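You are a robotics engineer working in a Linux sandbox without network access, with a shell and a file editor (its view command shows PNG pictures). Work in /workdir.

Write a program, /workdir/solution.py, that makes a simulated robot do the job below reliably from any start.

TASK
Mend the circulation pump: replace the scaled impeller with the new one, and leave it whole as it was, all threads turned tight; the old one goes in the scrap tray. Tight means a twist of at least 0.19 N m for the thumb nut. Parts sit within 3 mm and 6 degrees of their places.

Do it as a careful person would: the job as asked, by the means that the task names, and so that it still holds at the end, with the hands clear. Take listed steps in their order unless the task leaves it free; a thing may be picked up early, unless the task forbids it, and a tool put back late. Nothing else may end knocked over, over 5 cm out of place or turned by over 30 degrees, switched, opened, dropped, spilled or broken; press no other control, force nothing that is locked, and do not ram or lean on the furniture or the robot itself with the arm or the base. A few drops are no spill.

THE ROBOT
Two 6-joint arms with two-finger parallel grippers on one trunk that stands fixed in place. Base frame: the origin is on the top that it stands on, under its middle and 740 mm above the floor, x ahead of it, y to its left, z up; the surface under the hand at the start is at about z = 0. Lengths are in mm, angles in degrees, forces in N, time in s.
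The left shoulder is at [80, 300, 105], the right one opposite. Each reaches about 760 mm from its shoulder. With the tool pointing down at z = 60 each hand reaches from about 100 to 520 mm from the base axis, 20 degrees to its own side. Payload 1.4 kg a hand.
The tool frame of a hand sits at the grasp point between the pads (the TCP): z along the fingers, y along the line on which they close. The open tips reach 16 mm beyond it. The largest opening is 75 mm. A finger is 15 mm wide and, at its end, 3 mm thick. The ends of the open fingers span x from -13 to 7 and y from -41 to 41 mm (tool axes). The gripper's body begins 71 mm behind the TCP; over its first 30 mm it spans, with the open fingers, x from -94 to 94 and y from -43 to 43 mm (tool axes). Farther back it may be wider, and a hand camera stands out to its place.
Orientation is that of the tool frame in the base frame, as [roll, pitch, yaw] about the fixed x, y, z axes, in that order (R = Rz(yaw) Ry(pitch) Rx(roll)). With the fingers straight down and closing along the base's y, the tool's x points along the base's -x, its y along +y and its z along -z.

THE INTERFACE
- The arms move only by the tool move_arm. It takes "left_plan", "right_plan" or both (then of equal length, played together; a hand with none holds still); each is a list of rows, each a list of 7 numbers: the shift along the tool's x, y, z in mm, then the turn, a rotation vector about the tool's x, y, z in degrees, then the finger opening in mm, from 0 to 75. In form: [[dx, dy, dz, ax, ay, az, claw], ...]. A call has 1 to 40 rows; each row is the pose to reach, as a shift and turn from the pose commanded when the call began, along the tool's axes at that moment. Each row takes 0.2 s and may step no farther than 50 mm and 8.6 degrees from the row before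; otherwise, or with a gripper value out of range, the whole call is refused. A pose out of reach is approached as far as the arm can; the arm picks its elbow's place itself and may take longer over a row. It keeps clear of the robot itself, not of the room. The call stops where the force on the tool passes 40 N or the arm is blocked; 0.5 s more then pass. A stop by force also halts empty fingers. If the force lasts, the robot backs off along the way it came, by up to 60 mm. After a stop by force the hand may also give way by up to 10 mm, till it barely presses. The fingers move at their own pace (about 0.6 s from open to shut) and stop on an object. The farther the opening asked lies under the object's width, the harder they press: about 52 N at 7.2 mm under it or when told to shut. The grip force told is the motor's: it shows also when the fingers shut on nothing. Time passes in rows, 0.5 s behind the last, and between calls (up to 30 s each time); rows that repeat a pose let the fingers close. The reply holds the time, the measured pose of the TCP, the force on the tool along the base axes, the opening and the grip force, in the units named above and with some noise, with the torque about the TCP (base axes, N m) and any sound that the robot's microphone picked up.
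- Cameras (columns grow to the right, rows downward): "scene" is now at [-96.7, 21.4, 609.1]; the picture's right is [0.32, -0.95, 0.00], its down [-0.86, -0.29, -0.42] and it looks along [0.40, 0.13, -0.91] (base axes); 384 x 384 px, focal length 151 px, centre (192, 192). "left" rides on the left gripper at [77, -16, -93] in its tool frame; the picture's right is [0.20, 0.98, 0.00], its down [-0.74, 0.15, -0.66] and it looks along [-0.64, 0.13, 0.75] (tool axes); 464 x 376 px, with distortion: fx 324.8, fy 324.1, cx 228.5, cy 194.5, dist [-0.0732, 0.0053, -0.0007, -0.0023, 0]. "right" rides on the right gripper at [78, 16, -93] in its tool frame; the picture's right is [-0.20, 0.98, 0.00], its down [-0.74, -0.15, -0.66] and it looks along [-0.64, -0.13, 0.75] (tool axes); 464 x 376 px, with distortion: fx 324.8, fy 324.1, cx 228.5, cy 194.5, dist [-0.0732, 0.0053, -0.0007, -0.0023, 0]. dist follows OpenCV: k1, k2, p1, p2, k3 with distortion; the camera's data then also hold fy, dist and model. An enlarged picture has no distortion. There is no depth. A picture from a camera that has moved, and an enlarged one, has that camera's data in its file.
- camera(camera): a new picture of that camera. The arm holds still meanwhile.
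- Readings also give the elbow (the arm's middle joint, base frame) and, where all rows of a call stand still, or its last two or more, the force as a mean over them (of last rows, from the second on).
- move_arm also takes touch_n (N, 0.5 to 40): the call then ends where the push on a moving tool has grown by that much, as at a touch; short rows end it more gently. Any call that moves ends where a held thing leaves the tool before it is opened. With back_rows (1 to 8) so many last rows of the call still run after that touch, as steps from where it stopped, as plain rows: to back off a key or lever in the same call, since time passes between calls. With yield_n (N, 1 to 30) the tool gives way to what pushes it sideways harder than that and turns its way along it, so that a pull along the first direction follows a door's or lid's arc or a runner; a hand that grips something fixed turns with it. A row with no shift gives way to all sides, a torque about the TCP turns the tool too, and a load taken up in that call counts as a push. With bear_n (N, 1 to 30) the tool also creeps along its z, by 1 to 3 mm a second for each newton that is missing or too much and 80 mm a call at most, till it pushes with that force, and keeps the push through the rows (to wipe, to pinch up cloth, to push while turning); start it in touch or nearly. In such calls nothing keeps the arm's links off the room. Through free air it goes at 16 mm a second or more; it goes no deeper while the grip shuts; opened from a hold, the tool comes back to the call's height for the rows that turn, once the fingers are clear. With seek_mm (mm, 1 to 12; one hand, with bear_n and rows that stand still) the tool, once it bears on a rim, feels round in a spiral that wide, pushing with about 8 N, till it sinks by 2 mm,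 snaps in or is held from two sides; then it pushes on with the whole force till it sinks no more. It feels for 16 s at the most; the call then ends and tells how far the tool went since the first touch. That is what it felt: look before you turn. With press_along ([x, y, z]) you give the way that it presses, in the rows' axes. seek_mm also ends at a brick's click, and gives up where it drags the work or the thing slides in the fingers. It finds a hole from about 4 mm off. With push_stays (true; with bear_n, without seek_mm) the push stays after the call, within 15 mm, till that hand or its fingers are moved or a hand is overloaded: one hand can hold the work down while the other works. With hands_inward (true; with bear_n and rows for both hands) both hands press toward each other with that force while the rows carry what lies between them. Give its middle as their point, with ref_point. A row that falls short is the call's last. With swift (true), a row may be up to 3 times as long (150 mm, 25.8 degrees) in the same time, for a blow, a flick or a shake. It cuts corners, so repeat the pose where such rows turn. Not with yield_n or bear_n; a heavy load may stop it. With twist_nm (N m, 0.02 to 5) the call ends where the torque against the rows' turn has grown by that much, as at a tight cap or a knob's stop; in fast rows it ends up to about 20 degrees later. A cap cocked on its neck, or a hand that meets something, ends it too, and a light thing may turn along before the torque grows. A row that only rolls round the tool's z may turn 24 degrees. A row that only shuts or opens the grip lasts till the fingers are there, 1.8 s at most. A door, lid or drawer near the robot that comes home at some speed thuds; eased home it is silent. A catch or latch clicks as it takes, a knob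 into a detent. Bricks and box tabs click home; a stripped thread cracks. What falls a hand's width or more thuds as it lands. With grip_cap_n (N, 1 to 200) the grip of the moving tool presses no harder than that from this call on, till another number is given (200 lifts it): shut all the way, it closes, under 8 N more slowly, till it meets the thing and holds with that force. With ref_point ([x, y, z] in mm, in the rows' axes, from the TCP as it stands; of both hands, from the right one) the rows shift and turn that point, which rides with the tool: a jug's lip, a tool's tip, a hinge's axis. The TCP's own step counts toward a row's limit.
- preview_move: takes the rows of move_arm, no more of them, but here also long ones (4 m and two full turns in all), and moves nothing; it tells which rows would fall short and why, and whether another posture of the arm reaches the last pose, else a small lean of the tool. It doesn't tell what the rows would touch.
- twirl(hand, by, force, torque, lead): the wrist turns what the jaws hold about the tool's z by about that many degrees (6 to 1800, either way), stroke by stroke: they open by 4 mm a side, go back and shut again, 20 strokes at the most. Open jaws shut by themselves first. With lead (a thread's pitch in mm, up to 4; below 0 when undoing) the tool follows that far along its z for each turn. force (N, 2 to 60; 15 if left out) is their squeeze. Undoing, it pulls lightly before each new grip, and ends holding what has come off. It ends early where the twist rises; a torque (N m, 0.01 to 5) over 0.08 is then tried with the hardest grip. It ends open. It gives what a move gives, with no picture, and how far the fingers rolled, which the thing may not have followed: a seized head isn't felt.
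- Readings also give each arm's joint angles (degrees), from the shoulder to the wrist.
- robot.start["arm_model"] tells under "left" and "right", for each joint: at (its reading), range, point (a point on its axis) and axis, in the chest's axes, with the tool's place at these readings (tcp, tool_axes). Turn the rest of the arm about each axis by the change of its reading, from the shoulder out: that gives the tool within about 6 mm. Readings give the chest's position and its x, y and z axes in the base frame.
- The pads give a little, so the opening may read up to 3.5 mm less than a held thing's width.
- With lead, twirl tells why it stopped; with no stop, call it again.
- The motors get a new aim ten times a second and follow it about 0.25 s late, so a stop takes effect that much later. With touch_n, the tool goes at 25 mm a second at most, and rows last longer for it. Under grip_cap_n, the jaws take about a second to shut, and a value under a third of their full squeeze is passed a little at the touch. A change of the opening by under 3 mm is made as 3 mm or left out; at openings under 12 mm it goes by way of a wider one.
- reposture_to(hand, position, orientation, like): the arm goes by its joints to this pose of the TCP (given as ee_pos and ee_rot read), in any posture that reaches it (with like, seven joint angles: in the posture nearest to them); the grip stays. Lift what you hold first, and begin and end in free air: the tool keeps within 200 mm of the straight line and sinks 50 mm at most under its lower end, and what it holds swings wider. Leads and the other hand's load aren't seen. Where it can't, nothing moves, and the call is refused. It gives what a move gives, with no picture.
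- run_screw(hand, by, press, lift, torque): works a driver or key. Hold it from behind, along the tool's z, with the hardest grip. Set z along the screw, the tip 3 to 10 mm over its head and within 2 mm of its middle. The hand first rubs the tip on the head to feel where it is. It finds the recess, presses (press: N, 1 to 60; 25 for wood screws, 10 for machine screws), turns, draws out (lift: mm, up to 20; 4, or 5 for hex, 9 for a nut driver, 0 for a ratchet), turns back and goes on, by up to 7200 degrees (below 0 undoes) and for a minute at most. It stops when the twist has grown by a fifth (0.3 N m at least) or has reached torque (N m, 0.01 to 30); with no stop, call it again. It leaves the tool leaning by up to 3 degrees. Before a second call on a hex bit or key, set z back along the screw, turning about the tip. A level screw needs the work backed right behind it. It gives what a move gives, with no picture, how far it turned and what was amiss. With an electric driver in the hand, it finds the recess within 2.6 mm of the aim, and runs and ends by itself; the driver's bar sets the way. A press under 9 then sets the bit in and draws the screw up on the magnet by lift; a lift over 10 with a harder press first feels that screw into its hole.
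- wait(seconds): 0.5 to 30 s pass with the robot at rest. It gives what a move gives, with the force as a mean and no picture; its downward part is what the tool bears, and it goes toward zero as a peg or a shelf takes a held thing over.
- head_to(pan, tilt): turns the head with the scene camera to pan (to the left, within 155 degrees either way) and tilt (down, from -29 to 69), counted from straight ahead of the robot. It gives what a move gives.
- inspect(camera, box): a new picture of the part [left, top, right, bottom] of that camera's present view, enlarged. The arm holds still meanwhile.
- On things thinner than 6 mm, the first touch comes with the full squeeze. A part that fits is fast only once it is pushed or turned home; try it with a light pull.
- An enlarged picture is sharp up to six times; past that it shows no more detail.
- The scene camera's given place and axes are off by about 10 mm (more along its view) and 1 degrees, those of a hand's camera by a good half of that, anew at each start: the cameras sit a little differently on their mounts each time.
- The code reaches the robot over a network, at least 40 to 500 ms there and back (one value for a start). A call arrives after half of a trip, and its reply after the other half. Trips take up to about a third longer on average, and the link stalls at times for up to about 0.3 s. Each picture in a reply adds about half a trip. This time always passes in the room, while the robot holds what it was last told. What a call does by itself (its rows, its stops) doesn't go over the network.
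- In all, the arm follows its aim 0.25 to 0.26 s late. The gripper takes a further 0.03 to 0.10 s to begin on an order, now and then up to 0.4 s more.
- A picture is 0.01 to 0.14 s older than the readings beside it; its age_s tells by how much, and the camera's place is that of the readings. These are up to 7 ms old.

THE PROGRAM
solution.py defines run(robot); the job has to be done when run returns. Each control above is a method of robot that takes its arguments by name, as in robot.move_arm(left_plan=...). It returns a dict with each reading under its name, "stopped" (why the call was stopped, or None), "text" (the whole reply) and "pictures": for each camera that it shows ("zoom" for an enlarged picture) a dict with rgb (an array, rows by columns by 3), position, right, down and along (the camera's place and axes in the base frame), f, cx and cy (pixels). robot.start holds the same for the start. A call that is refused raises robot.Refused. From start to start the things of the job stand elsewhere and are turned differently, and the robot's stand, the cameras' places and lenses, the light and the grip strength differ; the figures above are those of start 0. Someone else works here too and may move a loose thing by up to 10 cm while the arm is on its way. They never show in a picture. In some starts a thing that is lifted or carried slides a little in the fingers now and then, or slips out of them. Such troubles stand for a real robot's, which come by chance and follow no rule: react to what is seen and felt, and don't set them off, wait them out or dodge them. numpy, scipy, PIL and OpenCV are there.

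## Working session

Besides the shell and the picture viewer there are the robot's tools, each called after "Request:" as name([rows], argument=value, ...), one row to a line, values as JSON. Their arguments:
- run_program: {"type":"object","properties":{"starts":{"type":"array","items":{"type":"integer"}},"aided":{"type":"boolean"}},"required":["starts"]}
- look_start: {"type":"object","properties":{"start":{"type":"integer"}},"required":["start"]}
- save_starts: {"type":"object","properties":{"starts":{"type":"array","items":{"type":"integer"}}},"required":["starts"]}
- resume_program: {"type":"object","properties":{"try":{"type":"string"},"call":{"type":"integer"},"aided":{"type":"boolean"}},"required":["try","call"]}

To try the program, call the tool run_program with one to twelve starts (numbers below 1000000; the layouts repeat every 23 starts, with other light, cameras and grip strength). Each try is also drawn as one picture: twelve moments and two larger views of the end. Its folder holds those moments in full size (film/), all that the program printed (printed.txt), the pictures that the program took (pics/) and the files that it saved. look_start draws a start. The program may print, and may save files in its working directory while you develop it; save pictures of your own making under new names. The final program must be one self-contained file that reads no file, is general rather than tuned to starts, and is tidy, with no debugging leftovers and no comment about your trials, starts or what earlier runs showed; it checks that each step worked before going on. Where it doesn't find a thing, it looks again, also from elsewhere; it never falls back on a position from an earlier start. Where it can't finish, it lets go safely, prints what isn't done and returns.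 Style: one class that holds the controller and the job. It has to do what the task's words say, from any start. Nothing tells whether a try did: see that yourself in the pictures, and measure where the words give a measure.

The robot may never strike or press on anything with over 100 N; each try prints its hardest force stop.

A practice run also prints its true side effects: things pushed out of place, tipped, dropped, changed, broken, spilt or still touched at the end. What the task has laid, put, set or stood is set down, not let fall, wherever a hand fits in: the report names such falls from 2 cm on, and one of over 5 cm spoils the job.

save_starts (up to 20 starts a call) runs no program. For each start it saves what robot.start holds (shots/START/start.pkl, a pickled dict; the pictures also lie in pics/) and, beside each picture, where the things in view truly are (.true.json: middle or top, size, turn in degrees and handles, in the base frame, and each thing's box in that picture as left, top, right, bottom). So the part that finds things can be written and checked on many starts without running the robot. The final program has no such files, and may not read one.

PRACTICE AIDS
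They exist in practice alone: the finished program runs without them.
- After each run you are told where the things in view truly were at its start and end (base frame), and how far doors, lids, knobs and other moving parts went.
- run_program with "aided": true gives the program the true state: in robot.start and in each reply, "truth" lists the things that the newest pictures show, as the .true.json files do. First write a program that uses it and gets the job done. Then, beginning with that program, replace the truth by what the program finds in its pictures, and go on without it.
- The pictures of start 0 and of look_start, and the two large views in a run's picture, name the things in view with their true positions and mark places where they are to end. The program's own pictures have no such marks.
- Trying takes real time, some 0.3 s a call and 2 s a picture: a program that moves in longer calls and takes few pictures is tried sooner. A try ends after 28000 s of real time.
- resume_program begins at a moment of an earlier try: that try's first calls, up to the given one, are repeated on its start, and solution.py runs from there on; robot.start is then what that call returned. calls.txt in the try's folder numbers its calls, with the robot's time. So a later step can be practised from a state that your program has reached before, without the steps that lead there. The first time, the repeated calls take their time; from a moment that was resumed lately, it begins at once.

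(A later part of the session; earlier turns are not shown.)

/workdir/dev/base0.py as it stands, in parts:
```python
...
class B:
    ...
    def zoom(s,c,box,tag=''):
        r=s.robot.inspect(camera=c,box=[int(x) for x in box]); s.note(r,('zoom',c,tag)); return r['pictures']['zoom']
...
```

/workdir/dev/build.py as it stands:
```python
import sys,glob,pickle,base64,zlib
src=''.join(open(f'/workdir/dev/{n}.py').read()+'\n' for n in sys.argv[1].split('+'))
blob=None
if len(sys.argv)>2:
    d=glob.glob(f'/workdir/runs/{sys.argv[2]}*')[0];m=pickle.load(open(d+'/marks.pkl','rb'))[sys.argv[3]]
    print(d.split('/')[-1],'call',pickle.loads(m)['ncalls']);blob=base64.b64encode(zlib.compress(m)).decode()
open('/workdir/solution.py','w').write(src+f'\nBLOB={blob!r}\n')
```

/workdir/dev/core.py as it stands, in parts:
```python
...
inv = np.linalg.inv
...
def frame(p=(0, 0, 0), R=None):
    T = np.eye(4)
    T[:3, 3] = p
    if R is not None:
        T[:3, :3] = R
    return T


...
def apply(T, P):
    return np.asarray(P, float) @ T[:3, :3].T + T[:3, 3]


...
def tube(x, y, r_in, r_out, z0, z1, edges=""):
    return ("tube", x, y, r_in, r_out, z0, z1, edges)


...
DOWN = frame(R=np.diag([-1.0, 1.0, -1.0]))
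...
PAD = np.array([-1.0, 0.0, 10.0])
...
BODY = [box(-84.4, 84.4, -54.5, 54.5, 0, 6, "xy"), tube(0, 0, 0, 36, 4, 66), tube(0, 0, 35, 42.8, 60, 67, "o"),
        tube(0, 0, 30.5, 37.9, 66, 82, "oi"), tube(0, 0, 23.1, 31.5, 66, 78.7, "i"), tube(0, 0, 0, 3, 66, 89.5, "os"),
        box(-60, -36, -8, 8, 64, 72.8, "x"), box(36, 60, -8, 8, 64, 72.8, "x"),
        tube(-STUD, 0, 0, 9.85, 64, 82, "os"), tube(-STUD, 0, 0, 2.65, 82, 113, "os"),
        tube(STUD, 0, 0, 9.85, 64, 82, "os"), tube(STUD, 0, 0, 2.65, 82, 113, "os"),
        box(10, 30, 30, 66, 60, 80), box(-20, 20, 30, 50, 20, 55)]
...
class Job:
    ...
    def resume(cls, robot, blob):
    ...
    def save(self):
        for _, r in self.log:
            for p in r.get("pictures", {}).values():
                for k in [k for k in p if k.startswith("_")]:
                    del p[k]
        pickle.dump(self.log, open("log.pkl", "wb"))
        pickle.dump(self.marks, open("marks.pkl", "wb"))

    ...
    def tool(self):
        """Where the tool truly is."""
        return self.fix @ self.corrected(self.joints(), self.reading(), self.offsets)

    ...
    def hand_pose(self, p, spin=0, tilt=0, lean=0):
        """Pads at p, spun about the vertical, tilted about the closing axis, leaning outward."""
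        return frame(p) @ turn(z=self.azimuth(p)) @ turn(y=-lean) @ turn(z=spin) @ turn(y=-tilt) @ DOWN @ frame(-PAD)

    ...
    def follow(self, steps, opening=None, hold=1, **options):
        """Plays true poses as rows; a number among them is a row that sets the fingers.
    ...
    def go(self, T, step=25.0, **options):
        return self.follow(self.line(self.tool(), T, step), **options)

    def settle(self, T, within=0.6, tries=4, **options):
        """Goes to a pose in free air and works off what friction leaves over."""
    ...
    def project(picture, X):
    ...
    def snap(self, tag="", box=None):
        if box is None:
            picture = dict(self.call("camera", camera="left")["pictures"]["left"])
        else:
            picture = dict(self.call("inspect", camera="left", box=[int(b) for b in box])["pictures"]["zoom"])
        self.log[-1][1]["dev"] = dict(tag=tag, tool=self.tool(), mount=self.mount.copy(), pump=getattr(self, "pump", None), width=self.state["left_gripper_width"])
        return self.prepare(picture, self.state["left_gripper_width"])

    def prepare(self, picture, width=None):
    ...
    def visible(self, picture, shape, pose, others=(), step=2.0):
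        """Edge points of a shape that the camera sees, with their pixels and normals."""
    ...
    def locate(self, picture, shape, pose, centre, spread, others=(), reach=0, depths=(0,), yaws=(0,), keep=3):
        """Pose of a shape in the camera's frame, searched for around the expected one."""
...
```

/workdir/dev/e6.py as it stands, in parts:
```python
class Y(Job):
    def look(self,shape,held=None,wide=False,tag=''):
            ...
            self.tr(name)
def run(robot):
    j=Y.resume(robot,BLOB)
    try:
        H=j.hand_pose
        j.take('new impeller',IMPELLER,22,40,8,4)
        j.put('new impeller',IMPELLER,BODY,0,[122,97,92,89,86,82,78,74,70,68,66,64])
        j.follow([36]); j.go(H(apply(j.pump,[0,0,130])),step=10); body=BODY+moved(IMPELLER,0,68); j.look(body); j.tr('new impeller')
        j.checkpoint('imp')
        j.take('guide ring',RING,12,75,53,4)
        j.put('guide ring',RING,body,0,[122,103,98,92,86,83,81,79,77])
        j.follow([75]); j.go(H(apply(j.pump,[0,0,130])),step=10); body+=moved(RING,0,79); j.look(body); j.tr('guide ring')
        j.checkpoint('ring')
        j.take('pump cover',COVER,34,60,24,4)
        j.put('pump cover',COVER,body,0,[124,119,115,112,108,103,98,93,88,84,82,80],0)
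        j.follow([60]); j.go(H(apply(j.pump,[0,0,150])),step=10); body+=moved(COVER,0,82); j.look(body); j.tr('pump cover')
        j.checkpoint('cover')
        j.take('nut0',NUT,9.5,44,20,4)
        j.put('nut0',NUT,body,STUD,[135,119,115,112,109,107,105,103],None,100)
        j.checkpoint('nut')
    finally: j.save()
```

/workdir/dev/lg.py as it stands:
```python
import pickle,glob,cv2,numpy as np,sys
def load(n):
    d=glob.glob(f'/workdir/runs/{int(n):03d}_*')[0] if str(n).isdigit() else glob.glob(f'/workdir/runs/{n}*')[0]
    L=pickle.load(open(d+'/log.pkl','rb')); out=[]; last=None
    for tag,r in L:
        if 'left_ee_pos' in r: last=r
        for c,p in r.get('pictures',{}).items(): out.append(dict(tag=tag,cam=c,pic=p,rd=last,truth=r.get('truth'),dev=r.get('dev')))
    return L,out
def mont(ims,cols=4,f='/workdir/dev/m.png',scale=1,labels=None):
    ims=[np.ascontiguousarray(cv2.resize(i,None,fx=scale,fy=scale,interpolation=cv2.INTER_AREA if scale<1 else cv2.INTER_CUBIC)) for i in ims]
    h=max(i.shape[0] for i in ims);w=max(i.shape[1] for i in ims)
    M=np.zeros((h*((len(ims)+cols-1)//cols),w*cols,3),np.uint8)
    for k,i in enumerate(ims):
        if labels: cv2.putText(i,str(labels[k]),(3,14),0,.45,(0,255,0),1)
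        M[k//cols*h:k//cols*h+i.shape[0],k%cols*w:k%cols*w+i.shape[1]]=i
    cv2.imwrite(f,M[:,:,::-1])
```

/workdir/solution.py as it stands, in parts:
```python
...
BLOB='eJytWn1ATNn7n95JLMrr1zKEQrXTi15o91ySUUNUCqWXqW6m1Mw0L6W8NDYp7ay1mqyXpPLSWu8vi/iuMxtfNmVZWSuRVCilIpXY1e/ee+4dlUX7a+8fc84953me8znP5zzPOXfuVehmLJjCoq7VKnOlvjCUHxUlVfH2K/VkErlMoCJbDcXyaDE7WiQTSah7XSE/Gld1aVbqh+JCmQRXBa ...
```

```bash
cd /workdir/dev; python3 -c "
from lg import *
L,P=load(10);P=[p for p in P if p['dev']]
idx=[1,2,4,9,12,16,17,19,22,32,39,63]
mont([P[i]['pic']['rgb'][:260,80:380] for i in idx],4,scale=1.6,labels=[f'{i} '+P[i]['dev']['tag'] for i in idx])
"; sed -n 1,70p ../runs/010_start9/printed.txt | cut -c1-150
```

```text
  spot [-0.48 -4.01  0.74 -0.03  0.41  0.  ] 0.92 [0.07 0.14 0.32 0.2  0.19 9.99] [ 2.760e+02  3.167e+02  4.700e+00  3.000e-01  3.000e-01 -9.100e+01]
  spot [-0.47 -0.55  0.17 -0.27  0.04 -0.  ] 0.92 [0.07 0.16 0.25 0.25 0.18 2.  ] [ 2.753e+02  3.173e+02  4.900e+00  1.000e-01  6.000e-01 -9.100e+01]
  spot [ 0.01  0.09  0.33  0.35 -0.02  0.  ] 0.87 [0.06 0.14 0.2  0.21 0.17 2.  ] [ 2.756e+02  3.172e+02  5.200e+00  4.000e-01  3.000e-01 -9.100e+01]
grip 397.5 [274.6 316.9  37. ] F [-0.8, -0.1, 0.9] M [0.06, 0.01, 0.0] w 14.8 36.7 q [ -5.   1. 124.  54.  90.   3.]  
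lifted 401.4 [273.7 316.2 154.2] F [0.0, 0.0, -0.9] M [-0.01, 0.0, -0.01] w 14.8 36.8 q [ -5. -10. 106.  75.  90.   3.]  
   truth [('new impeller', [281.0, 316.0, 135.0], -91.0, 8)]
  held [-0.13  1.17 -1.19 -2.66 -1.62  0.  ] 0.91 [0.09 0.21 0.27 0.39 0.24 3.  ]
  pump over [ 1.11 -1.12  0.07  0.57  0.2  -1.24] 0.71 [0.04 0.04 0.09 0.06 0.05 0.04]
  rel [ -3.04   2.01 118.33  -3.17  -1.17 -33.98] F [-1.4, 1.5, -1.4]
z 97
  held [ 0.29 -0.96  1.14  1.61  0.54 -0.  ] 0.87 [0.1  0.22 0.27 0.38 0.24 3.  ]
  pump new impeller97 [-0.03  1.04  0.    0.05 -0.03  0.09] 0.75 [0.03 0.04 0.07 0.06 0.05 0.04]
  rel [ 1.700e-01 -1.010e+00  9.821e+01  1.870e+00 -4.000e-02 -3.575e+01] F [-0.3, 1.2, -2.0]
  held [ 0.04 -0.12  0.13  0.19  0.03  0.  ] 0.86 [0.1  0.22 0.27 0.39 0.24 3.  ]
  pump new impeller97 [-0.37  0.    0.04 -0.03 -0.15  0.11] 0.73 [0.04 0.03 0.07 0.05 0.05 0.04]
  rel [ 6.900e-01  6.000e-01  9.748e+01  1.800e-01  9.000e-02 -3.587e+01] F [-0.3, 0.5, -0.1]
   truth [('new impeller', [277.0, 113.0, 111.0], -138.0, 2)]
z 92
  held [-0.04  0.06 -0.04 -0.11 -0.15  0.  ] 0.86 [0.1  0.23 0.3  0.41 0.25 3.  ]
  pump new impeller92 [-0.08 -0.1   0.22  0.06  0.08  0.08] 0.71 [0.03 0.03 0.06 0.05 0.05 0.04]
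  rel [  0.54  -0.89  91.82  -0.16  -0.39 -35.76] F [-0.2, -0.2, -0.9]
  held [ 0.06 -0.06  0.1   0.07  0.15  0.  ] 0.84 [0.11 0.23 0.29 0.4  0.25 3.  ]
  pump new impeller92 [ 0.02 -0.03 -0.09 -0.02  0.07 -0.07] 0.73 [0.03 0.03 0.06 0.05 0.05 0.04]
  rel [ 1.700e-01 -5.500e-01  9.211e+01  5.000e-02 -1.000e-02 -3.538e+01] F [-0.8, 0.3, -1.7]
   truth [('new impeller', [276.0, 114.0, 105.0], -138.0, 2)]
z 89
  held [-0.03  0.05 -0.11 -0.05 -0.04  0.  ] 0.84 [0.1  0.24 0.3  0.42 0.25 3.  ]
  pump new impeller89 [-0.5   0.25 -0.32  0.   -0.01  0.03] 0.71 [0.03 0.03 0.06 0.05 0.05 0.04]
  rel [ 2.700e-01  4.000e-01  9.113e+01 -1.000e-02 -5.000e-02 -3.581e+01] F [-1.2, 0.5, 0.3]
   truth [('new impeller', [277.0, 114.0, 105.0], -138.0, 2)]
z 86
  held [-0.03 -0.02  0.03 -0.01 -0.09 -0.  ] 0.87 [0.11 0.22 0.28 0.38 0.25 3.  ]
  pump new impeller86 [ 0.3   0.35  0.13  0.09 -0.05 -0.02] 0.73 [0.03 0.03 0.06 0.05 0.05 0.04]
  rel [-8.000e-02  3.600e-01  8.974e+01 -1.600e-01 -1.300e-01 -3.589e+01] F [-0.9, -0.1, 1.5]
   truth [('new impeller', [277.0, 114.0, 103.0], -139.0, 2)]
z 82
  held [-0.05  0.22 -0.32 -0.34 -0.07  0.  ] 0.91 [0.1  0.24 0.3  0.43 0.25 3.  ]
  pump new impeller82 [ 0.    0.03 -0.09  0.07  0.1   0.06] 0.72 [0.03 0.03 0.06 0.05 0.05 0.04]
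  rel [ -0.37  -0.52  86.59  -0.35  -0.23 -35.75] F [0.8, -1.3, 2.5]
   truth [('new impeller', [276.0, 114.0, 100.0], -138.0, 2)]
z 78
  held [ 0.04 -0.11  0.16  0.19  0.08 -0.  ] 0.89 [0.1  0.23 0.29 0.41 0.25 3.  ]
  pump new impeller78 [ 0.26 -0.07 -0.24 -0.03  0.   -0.1 ] 0.72 [0.03 0.03 0.06 0.05 0.05 0.04]
  rel [ -0.37  -0.55  86.4    0.59  -0.33 -35.75] F [0.1, -1.2, 4.6]
   truth [('new impeller', [276.0, 114.0, 100.0], -138.0, 2)]
z 74
  held [-0.03  0.06 -0.08 -0.11 -0.07  0.  ] 0.86 [0.1  0.23 0.29 0.41 0.24 3.  ]
  pump new impeller74 [ 0.02 -0.15 -0.2   0.01  0.01 -0.03] 0.71 [0.03 0.03 0.06 0.05 0.05 0.04]
  rel [ -0.36  -0.53  84.51   0.56  -0.39 -35.72] F [1.3, -1.9, 6.4]
   truth [('new impeller', [276.0, 114.0, 98.0], -138.0, 3)]
z 70
  held [ 0.02 -0.    0.03  0.05  0.05 -0.  ] 0.87 [0.1  0.22 0.27 0.39 0.24 3.  ]
  pump new impeller70 [ 0.12 -0.04  0.07 -0.09 -0.04 -0.04] 0.69 [0.03 0.03 0.06 0.05 0.05 0.04]
  rel [ -0.36  -0.5   83.45   0.88  -0.42 -35.68] F [1.0, -1.1, 7.6]
   truth [('new impeller', [276.0, 114.0, 97.0], -138.0, 3)]
z 68
  held [ 0.02 -0.06  0.11  0.13  0.05 -0.  ] 0.87 [0.1  0.2  0.26 0.37 0.23 3.  ]
  pump new impeller68 [ 0.12 -0.22 -0.2  -0.01  0.01  0.03] 0.69 [0.03 0.03 0.06 0.05 0.05 0.04]
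  rel [ -0.36  -0.51  82.63   1.24  -0.45 -35.71] F [0.2, -0.8, 8.7]
   truth [('new impeller', [276.0, 115.0, 96.0], -138.0, 3)]
z 66
  held [ 0.02 -0.03  0.02  0.09  0.04  0.  ] 0.84 [0.1  0.2  0.25 0.36 0.23 3.  ]
  pump new impeller66 [-0.25  0.06 -0.13  0.01 -0.    0.08] 0.71 [0.03 0.03 0.06 0.05 0.05 0.04]
  rel [ -0.36  -0.48  82.39   1.32  -0.43 -35.68] F [0.1, 0.0, 9.7]
   truth [('new impeller', [276.0, 115.0, 96.0], -138.0, 3)]
z 64
  held [ 0.01 -0.13  0.18  0.3   0.04 -0.  ] 0.91 [0.09 0.19 0.24 0.33 0.22 3.  ]
  pump new impeller64 [-0.3   0.33  0.01 -0.03  0.01  0.03] 0.67 [0.03 0.03 0.06 0.05 0.04 0.04]
  rel [ -0.39  -0.48  80.74   1.66  -0.5  -35.72] F [0.5, -1.0, 11.2]
   truth [('new impeller', [276.0, 115.0, 94.0], -138.0, 3)]
```

View /workdir/dev/m.png

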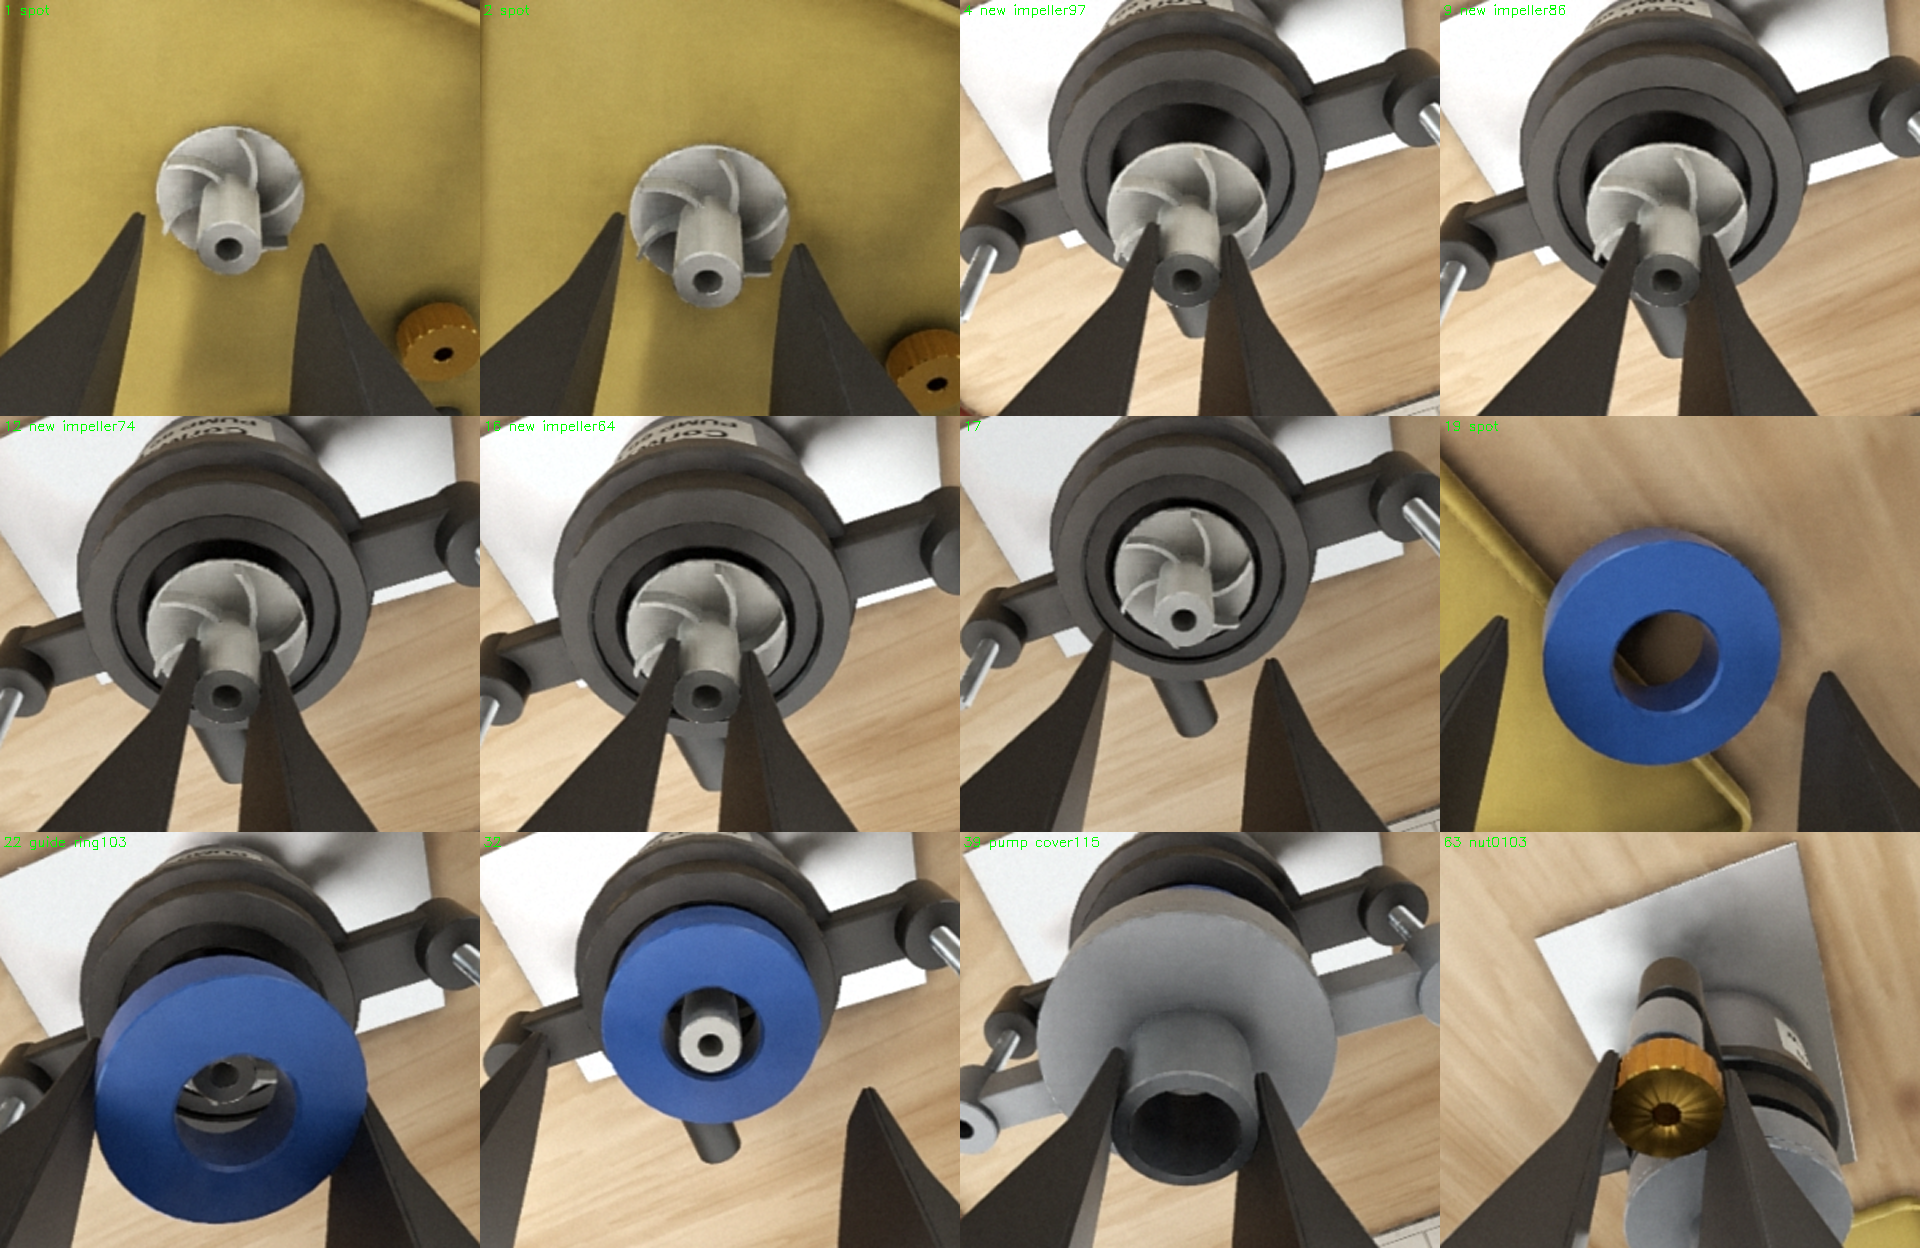

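```bash
cd /workdir/dev; cat > tl.py <<'E'
from core import *
from lg import *
np.set_printoptions(suppress=True,precision=2,linewidth=170)
J=Job.__new__(Job)
def prep(p):
    J.mount=p['dev']['mount']; return J.prepare(p['pic'],p['dev']['width'])
def draw(pic,items,s=3,crop=None):
    im=cv2.resize(pic['rgb'],None,fx=s,fy=s,interpolation=cv2.INTER_CUBIC)
    for k,(shape,pose) in enumerate(items):
        P,uv,n=J.visible(pic,shape,pose,[o for j,o in enumerate(items) if j!=k],1.5)
        for u,v in (uv+.5)*s-.5: cv2.circle(im,(int(round(u)),int(round(v))),1,[(255,0,0),(0,255,0),(0,255,255)][k%3],-1)
    if crop: im=im[crop[1]*s:crop[3]*s,crop[0]*s:crop[2]*s]
    return im
E
python3 -c "
from tl import *
L,P=load(10);P=[p for p in P if p['dev']]
ims=[]
for name,S in (('b',[tube(0,0,3.2,8.08,9,28,'ois'),tube(0,0,0,21,0,8,'b')]),('b20.8',[tube(0,0,3.2,8.08,9,28,'ois'),tube(0,0,0,20.8,0,8,'b')])):
  for i in range(0,18):
    p=P[i];pic=prep(p);cam=J.mount@inv(p['dev']['tool'])
    pose=cam@frame([275.6,317.2,5]) if i<3 else J.mount@frame(PAD)@DOWN@frame([0,0,-22]) if i<17 else cam@p['dev']['pump']@frame([0,0,79])
    T,sh,d=J.locate(pic,S,pose,(0,0,28),[5,5,5,5,5,1],reach=14,depths=(-2,0,2))
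    W=inv(cam)@T; t=[t for t in p['truth'] if t['name']=='new impeller'][0]
    print(name,i,W[:3,3],np.degrees(W[:2,2]),round(sh,2),d,t['tilt'],t['centre'])
    if i in(1,2,9,17) and name=='b': ims.append(draw(pic,[(S,T)],4,(160,60,300,210)))
L9,P9=load(9);P9=[p for p in P9 if p['dev']]
for i in (48,49,51,53): ims.append(cv2.resize(((P9[i]['pic']['rgb'][40:190,150:290]/255.)**.6*255).astype(np.uint8),None,fx=4,fy=4,interpolation=cv2.INTER_CUBIC))
mont(ims,4,scale=.85)
"
```

```text
b 0 [276.65 316.81   5.17] [-1.61 -0.59] 0.91 [0.35 0.12 0.79 0.28 0.44 1.  ] 0 [280.0, 316.0, 18.0]
b 1 [276.26 317.45   5.36] [-2.09 -1.  ] 0.95 [0.34 0.11 0.55 0.26 0.46 1.  ] 0 [280.0, 316.0, 18.0]
b 2 [276.89 317.45   4.79] [-1.88 -0.71] 0.87 [0.31 0.09 0.43 0.25 0.43 1.  ] 0 [280.0, 316.0, 18.0]
b 3 [271.32 114.52 116.66] [ 2.2  -0.21] 0.87 [0.38 0.1  0.49 0.33 0.57 1.  ] 1 [279.0, 117.0, 133.0]
b 4 [270.4  112.42  95.47] [-0.58  1.16] 0.79 [0.42 0.11 0.56 0.34 0.62 1.  ] 4 [275.0, 114.0, 112.0]
b 5 [270.42 112.59  95.26] [0.1  0.55] 0.79 [0.46 0.11 0.61 0.34 0.68 1.  ] 2 [277.0, 113.0, 111.0]
b 6 [268.37 113.08  90.69] [-0.46  1.14] 0.82 [0.56 0.13 0.74 0.34 0.78 1.  ] 2 [275.0, 114.0, 105.0]
b 7 [267.65 114.39  92.76] [-2.42  1.64] 0.87 [0.54 0.12 0.71 0.31 0.73 1.  ] 2 [276.0, 114.0, 105.0]
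b 8 [269.74 113.87  88.41] [0.39 0.44] 0.81 [0.47 0.11 0.61 0.34 0.69 1.  ] 2 [277.0, 114.0, 105.0]
b 9 [269.3  114.03  88.02] [-0.25  0.73] 0.8 [0.54 0.13 0.71 0.36 0.76 1.  ] 2 [277.0, 114.0, 103.0]
b 10 [269.37 114.15  83.79] [1.27 0.06] 0.83 [0.4  0.11 0.51 0.36 0.61 1.  ] 2 [276.0, 114.0, 100.0]
b 11 [269.18 113.97  83.24] [0.93 0.42] 0.79 [0.41 0.12 0.53 0.37 0.64 1.  ] 2 [276.0, 114.0, 100.0]
b 12 [269.14 114.2   81.48] [0.86 0.46] 0.76 [0.4  0.12 0.52 0.38 0.62 1.  ] 3 [276.0, 114.0, 98.0]
b 13 [268.84 114.21  82.04] [-1.29  1.32] 0.77 [0.54 0.12 0.73 0.34 0.76 1.  ] 3 [276.0, 114.0, 97.0]
b 14 [268.98 114.    79.49] [0.38 0.75] 0.76 [0.45 0.13 0.57 0.39 0.69 1.  ] 3 [276.0, 115.0, 96.0]
b 15 [269.39 114.26  79.23] [0.47 0.67] 0.76 [0.42 0.13 0.53 0.39 0.64 1.  ] 3 [276.0, 115.0, 96.0]
b 16 [269.34 114.29  78.9 ] [-1.36  1.97] 0.79 [0.52 0.13 0.69 0.35 0.74 1.  ] 3 [276.0, 115.0, 94.0]
b 17 [267.85 115.12  80.46] [-2.17  1.3 ] 0.9 [0.14 0.33 0.62 0.44 0.29 1.  ] 2 [275.0, 115.0, 93.0]
b20.8 0 [276.36 316.73   5.32] [-1.17 -0.45] 0.92 [0.35 0.12 0.8  0.3  0.44 1.  ] 0 [280.0, 316.0, 18.0]
b20.8 1 [275.95 317.39   5.44] [-1.58 -0.91] 0.95 [0.35 0.11 0.55 0.28 0.47 1.  ] 0 [280.0, 316.0, 18.0]
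b20.8 2 [276.57 317.44   4.91] [-1.44 -0.74] 0.84 [0.3  0.09 0.42 0.27 0.42 1.  ] 0 [280.0, 316.0, 18.0]
b20.8 3 [270.95 114.6  116.88] [ 2.67 -0.17] 0.84 [0.36 0.09 0.47 0.34 0.54 1.  ] 1 [279.0, 117.0, 133.0]
b20.8 4 [270.09 112.39  95.38] [0.16 1.15] 0.81 [0.38 0.1  0.51 0.31 0.58 1.  ] 4 [275.0, 114.0, 112.0]
b20.8 5 [270.1  112.57  95.09] [1.08 0.42] 0.87 [0.43 0.11 0.57 0.33 0.65 1.  ] 2 [277.0, 113.0, 111.0]
b20.8 6 [268.25 112.95  89.6 ] [1.55 0.5 ] 0.81 [0.42 0.11 0.54 0.32 0.63 1.  ] 2 [275.0, 114.0, 105.0]
b20.8 7 [267.32 114.49  92.93] [-1.98  1.57] 0.8 [0.56 0.13 0.75 0.33 0.76 1.  ] 2 [276.0, 114.0, 105.0]
b20.8 8 [269.47 114.01  88.33] [1.16 0.05] 0.86 [0.43 0.11 0.57 0.35 0.65 1.  ] 2 [277.0, 114.0, 105.0]
b20.8 9 [269.02 114.19  88.12] [0.18 0.49] 0.75 [0.51 0.12 0.67 0.37 0.74 1.  ] 2 [277.0, 114.0, 103.0]
b20.8 10 [269.04 114.34  84.03] [ 1.66 -0.16] 0.81 [0.38 0.11 0.49 0.36 0.6  1.  ] 2 [276.0, 114.0, 100.0]
b20.8 11 [268.82 114.15  83.47] [1.4  0.24] 0.79 [0.37 0.11 0.49 0.37 0.57 1.  ] 2 [276.0, 114.0, 100.0]
b20.8 12 [268.74 114.42  82.15] [0.48 0.59] 0.81 [0.47 0.13 0.59 0.4  0.73 1.  ] 3 [276.0, 114.0, 98.0]
b20.8 13 [268.74 114.22  81.1 ] [0.59 0.47] 0.79 [0.46 0.13 0.58 0.4  0.72 1.  ] 3 [276.0, 114.0, 97.0]
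b20.8 14 [268.64 114.13  79.51] [1.22 0.49] 0.75 [0.36 0.12 0.49 0.39 0.55 1.  ] 3 [276.0, 115.0, 96.0]
b20.8 15 [269.01 114.43  79.56] [0.77 0.63] 0.76 [0.41 0.12 0.53 0.39 0.64 1.  ] 3 [276.0, 115.0, 96.0]
b20.8 16 [269.09 114.4   78.76] [-0.59  1.64] 0.79 [0.5  0.13 0.63 0.37 0.74 1.  ] 3 [276.0, 115.0, 94.0]
b20.8 17 [267.63 115.29  80.47] [-1.74  0.95] 0.86 [0.14 0.34 0.63 0.44 0.3  1.  ] 2 [275.0, 115.0, 93.0]
```

View /workdir/dev/m.png

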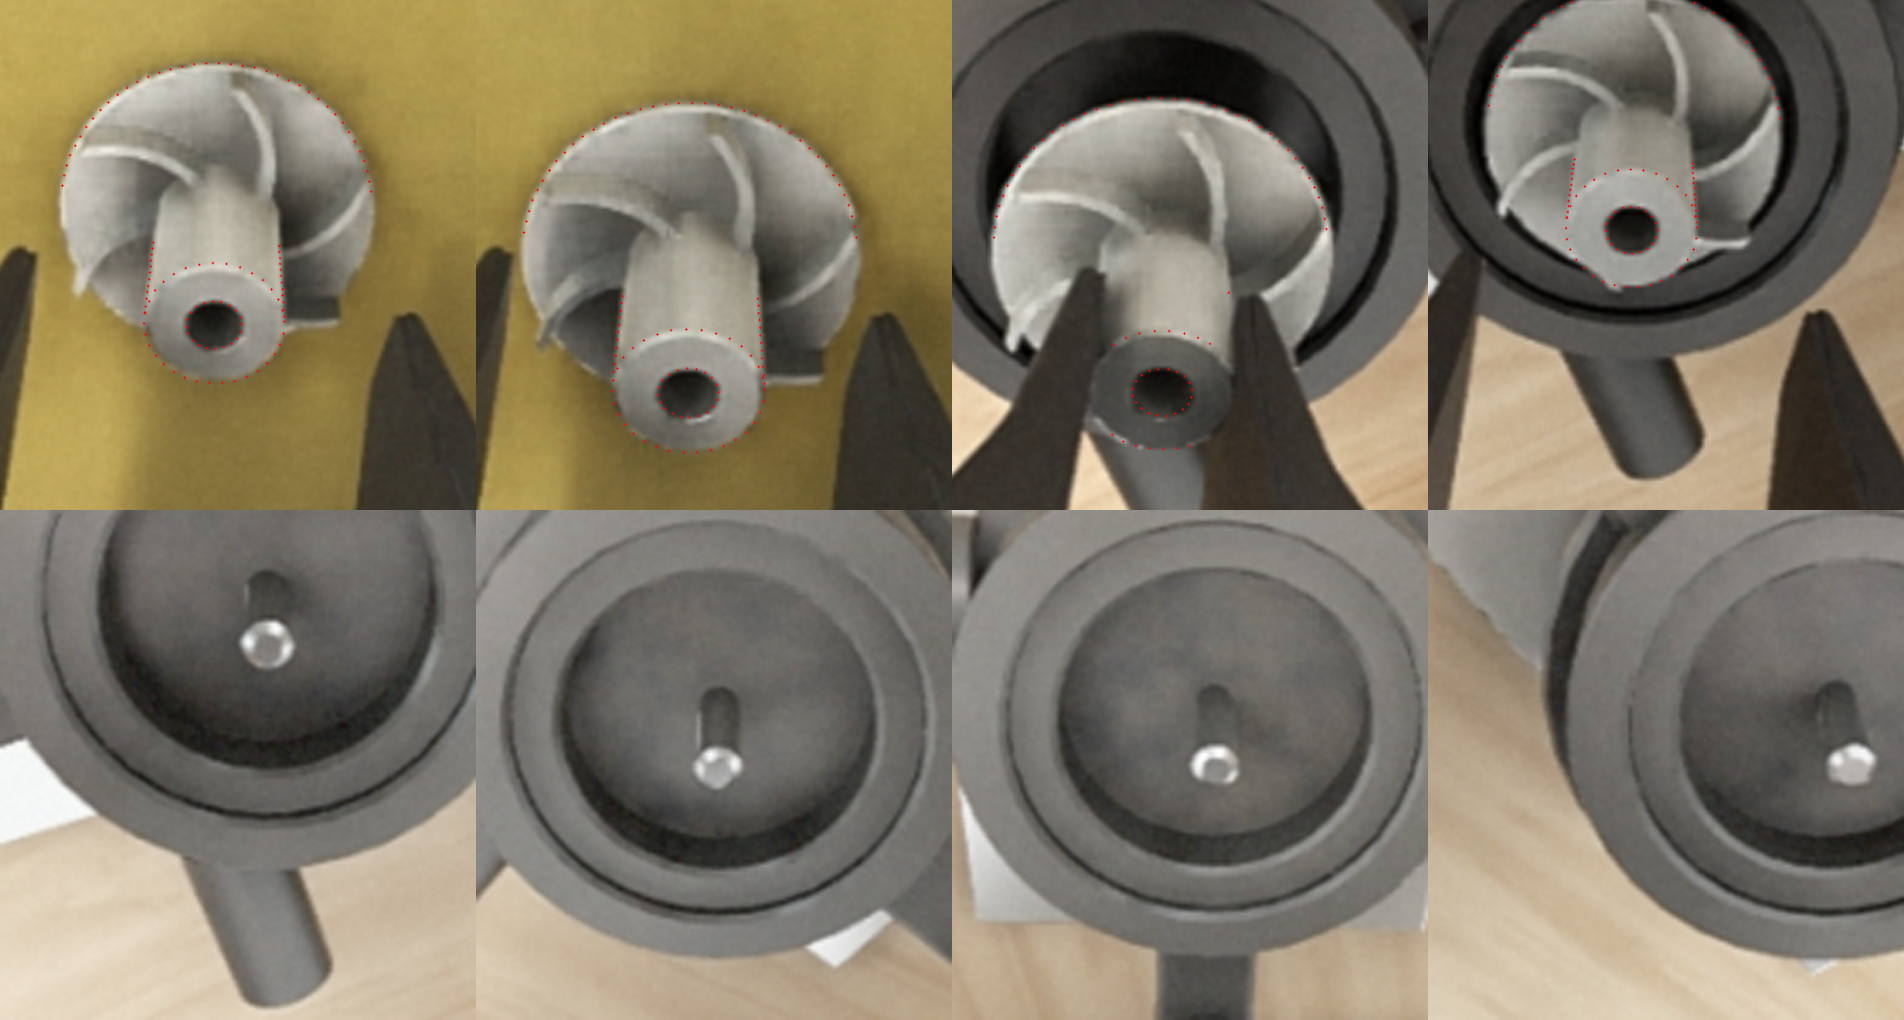

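```bash
cd /workdir/dev; head -3 ../runs/010_start9/calls.txt; tail -3 ../runs/010_start9/calls.txt; sed -i 's/^IMPELLER = .*/IMPELLER = [tube(0, 0, 3.2, 8.08, 9, 28, "ois"), tube(0, 0, 0, 20.8, 0, 8, "b")]/' core.py
python3 - <<'E'
s=open('e6.py').read()
a=s.index('def run(')
open('y0.py','w').write("np.set_printoptions(suppress=True,precision=2,linewidth=170)\n"+s[:a]+'''    def zoom(self,tag,p,r):
        pic=self.robot.start["pictures"].get("left") or dict(f=324.8,cx=228.5,cy=194.5)
        X=apply(self.mount@inv(self.tool()),p); u=self.project(pic,X); h=r*pic['f']/X[2]
        return self.snap(tag,[max(0,u[0]-h),max(0,u[1]-h),min(464,u[0]+h),min(376,u[1]+h)])
''')
E
cat > e7.py <<'E'
def run(robot):
    j=Y.resume(robot,BLOB)
    try:
        n=lambda z,s=0: j.hand_pose(apply(j.pump,[0,0,z]),s)
        def rep(t):
            j.snap(t); print(t,(inv(j.pump)@j.tool())[:3,3],j.state.get('left_mean force'),j.state['left_moment'],j.truth['new impeller']['centre'],j.truth['new impeller']['tilt'])
        j.look(BODY); j.settle(n(101),step=8); j.look(BODY); j.settle(n(101)); rep('at'); j.follow([8]); rep('grip')
        j.zoom('gripped',apply(j.pump,[0,0,92]),28)
        for z in (98,95,92,89,86,83): j.follow([n(z)],hold=3); rep('down %d'%z)
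        j.follow([n(90)],hold=3); rep('relax'); j.follow([30]); rep('open')
        for s in(0,60,-60):
            j.go(n(105,s)); j.look(BODY); j.zoom('seated',apply(j.pump,[0,0,82]),30)
        j.go(n(105)); j.settle(n(90),step=8); j.look(BODY); j.settle(n(90)); j.follow([8]); rep('grip')
        j.zoom('gripped',apply(j.pump,[0,0,82]),28)
        for z in (93,96,99,102,105): j.follow([n(z)],hold=3); rep('up %d'%z)
        j.follow([30]); rep('open'); rep('open')
    finally: j.save()
E
python3 build.py core+y0+e7 010 imp
```

```text
1 1.1 s move_arm
2 2.8 s move_arm
3 3.1 s camera
421 703.5 s camera
422 705.4 s move_arm
423 705.7 s camera
010_start9 call 233
```

Request:
resume_program(try="010_start9", call=233, aided=true)

```text
start 9: the program ran to its end; ended at 541 s after 69 calls; force stops 0; side effects: none; picture: runs/011_start9/film.png
truly, at the start (base frame, mm): pump motor middle [280.0, 113.0, 57.0], turned -101.0 degrees; new impeller middle [280.0, 316.0, 18.0], turned -91.0 degrees; pump cover middle [276.0, 114.0, 105.0], turned -101.0 degrees; thumb nut middle [288.0, 181.0, 109.0], turned -101.0 degrees; thumb nut middle [263.0, 47.0, 109.0], turned -101.0 degrees; scrap top [399.0, -205.0, 4.0], turned -95.0 degrees; parts tray middle [371.0, 374.0, 6.0], turned -91.0 degrees; scrap tray middle [399.0, -205.0, 13.0], turned -95.0 degrees; leaflet middle [635.0, 50.0, 133.0], turned -90.0 degrees
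truly, at the end (base frame, mm): pump motor middle [281.0, 113.0, 57.0], turned -101.0 degrees; new impeller middle [276.0, 114.0, 91.0], turned -138.0 degrees; pump cover middle [402.0, 381.0, 27.0], turned -45.0 degrees; scaled impeller middle [231.0, -20.0, 14.0], turned -123.0 degrees; scrap top [399.0, -205.0, 4.0], turned -95.0 degrees; scrap tray middle [399.0, -205.0, 13.0], turned -95.0 degrees; parts tray middle [371.0, 374.0, 6.0], turned -91.0 degrees; leaflet middle [635.0, 50.0, 133.0], turned -90.0 degrees
  pump  [ 0.26 -0.08  0.04  0.02  0.08  0.06] 0.63 [0.04 0.04 0.07 0.06 0.05 0.04]
  pump  [ 1.05 -0.7   0.3   0.04  0.03 -0.15] 0.62 [0.03 0.03 0.06 0.05 0.05 0.04]
at [ -0.5   -0.56 111.15] None [-0.03, 0.02, 0.02] [275.0, 115.0, 93.0] 2
grip [ -1.    -0.5  111.15] [0.24, -0.04, -0.01] [0.01, 0.02, 0.01] [275.0, 114.0, 93.0] 2
down 98 [ -1.05  -0.29 111.05] [1.7, -1.44, 2.7] [0.03, 0.06, -0.01] [275.0, 114.0, 93.0] 2
down 95 [ -0.6   -0.58 110.82] [1.06, -0.35, 3.77] [0.03, 0.08, -0.02] [275.0, 115.0, 93.0] 3
down 92 [ -0.47  -0.78 110.57] [2.81, -1.44, 7.11] [0.05, 0.06, 0.01] [275.0, 115.0, 93.0] 3
down 89 [ -0.16  -0.83 110.25] [3.16, -1.74, 9.36] [0.04, 0.07, -0.02] [275.0, 115.0, 93.0] 3
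down 86 [ -0.28  -0.85 109.13] [3.03, -1.72, 10.03] [0.09, 0.1, -0.03] [275.0, 115.0, 92.0] 3
down 83 [ -0.6   -0.72 108.47] [1.94, -1.36, 10.52] [0.03, 0.04, -0.02] [275.0, 115.0, 91.0] 3
relax [ -0.78  -0.78 108.77] [-1.51, 1.31, 2.73] [-0.03, -0.01, 0.04] [275.0, 115.0, 91.0] 3
open [ -0.58  -0.44 107.07] [-0.28, 0.3, 1.71] [0.04, 0.05, 0.01] [275.0, 115.0, 91.0] 3
  pump  [-0.39  0.28 -0.21 -0.09 -0.08 -0.03] 0.67 [0.03 0.03 0.06 0.05 0.05 0.04]
  pump  [-0.51  0.8   0.15 -0.28  0.36  0.04] 0.65 [0.03 0.04 0.08 0.07 0.06 0.05]
  pump  [ 0.54 -0.23  0.39  0.12 -0.29  0.02] 0.59 [0.04 0.04 0.1  0.05 0.1  0.05]
  pump  [-0.87 -0.13 -0.54  0.24  0.26  0.09] 0.67 [0.03 0.03 0.05 0.05 0.04 0.04]
grip [ -0.26  -0.6  100.88] [-1.22, -0.74, 3.06] [-0.01, 0.07, -0.07] [276.0, 114.0, 91.0] 1
up 93 [ -0.99  -0.43 101.1 ] [-2.29, 1.01, 0.75] [-0.06, 0.02, -0.02] [276.0, 114.0, 91.0] 1
up 96 [ -0.76  -0.45 101.3 ] [-1.98, 1.14, -0.39] [-0.08, 0.05, 0.01] [276.0, 114.0, 91.0] 1
up 99 [ -0.79  -0.77 101.55] [-2.22, 1.56, -3.07] [-0.1, -0.02, -0.01] [276.0, 114.0, 91.0] 1
up 102 [ -1.18  -0.85 101.76] [-2.85, 1.63, -6.08] [-0.12, 0.0, 0.02] [276.0, 114.0, 91.0] 1
up 105 [ -0.65  -0.92 101.92] [-2.17, 1.64, -6.31] [-0.1, -0.01, 0.0] [276.0, 114.0, 91.0] 1
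open [ -2.78   0.   106.72] [-0.41, 0.3, -1.78] [-0.06, 0.02, -0.05] [276.0, 114.0, 91.0] 1
open [ -2.78   0.   106.72] [-0.41, 0.3, -1.78] [-0.06, 0.02, -0.05] [276.0, 114.0, 91.0] 1
```

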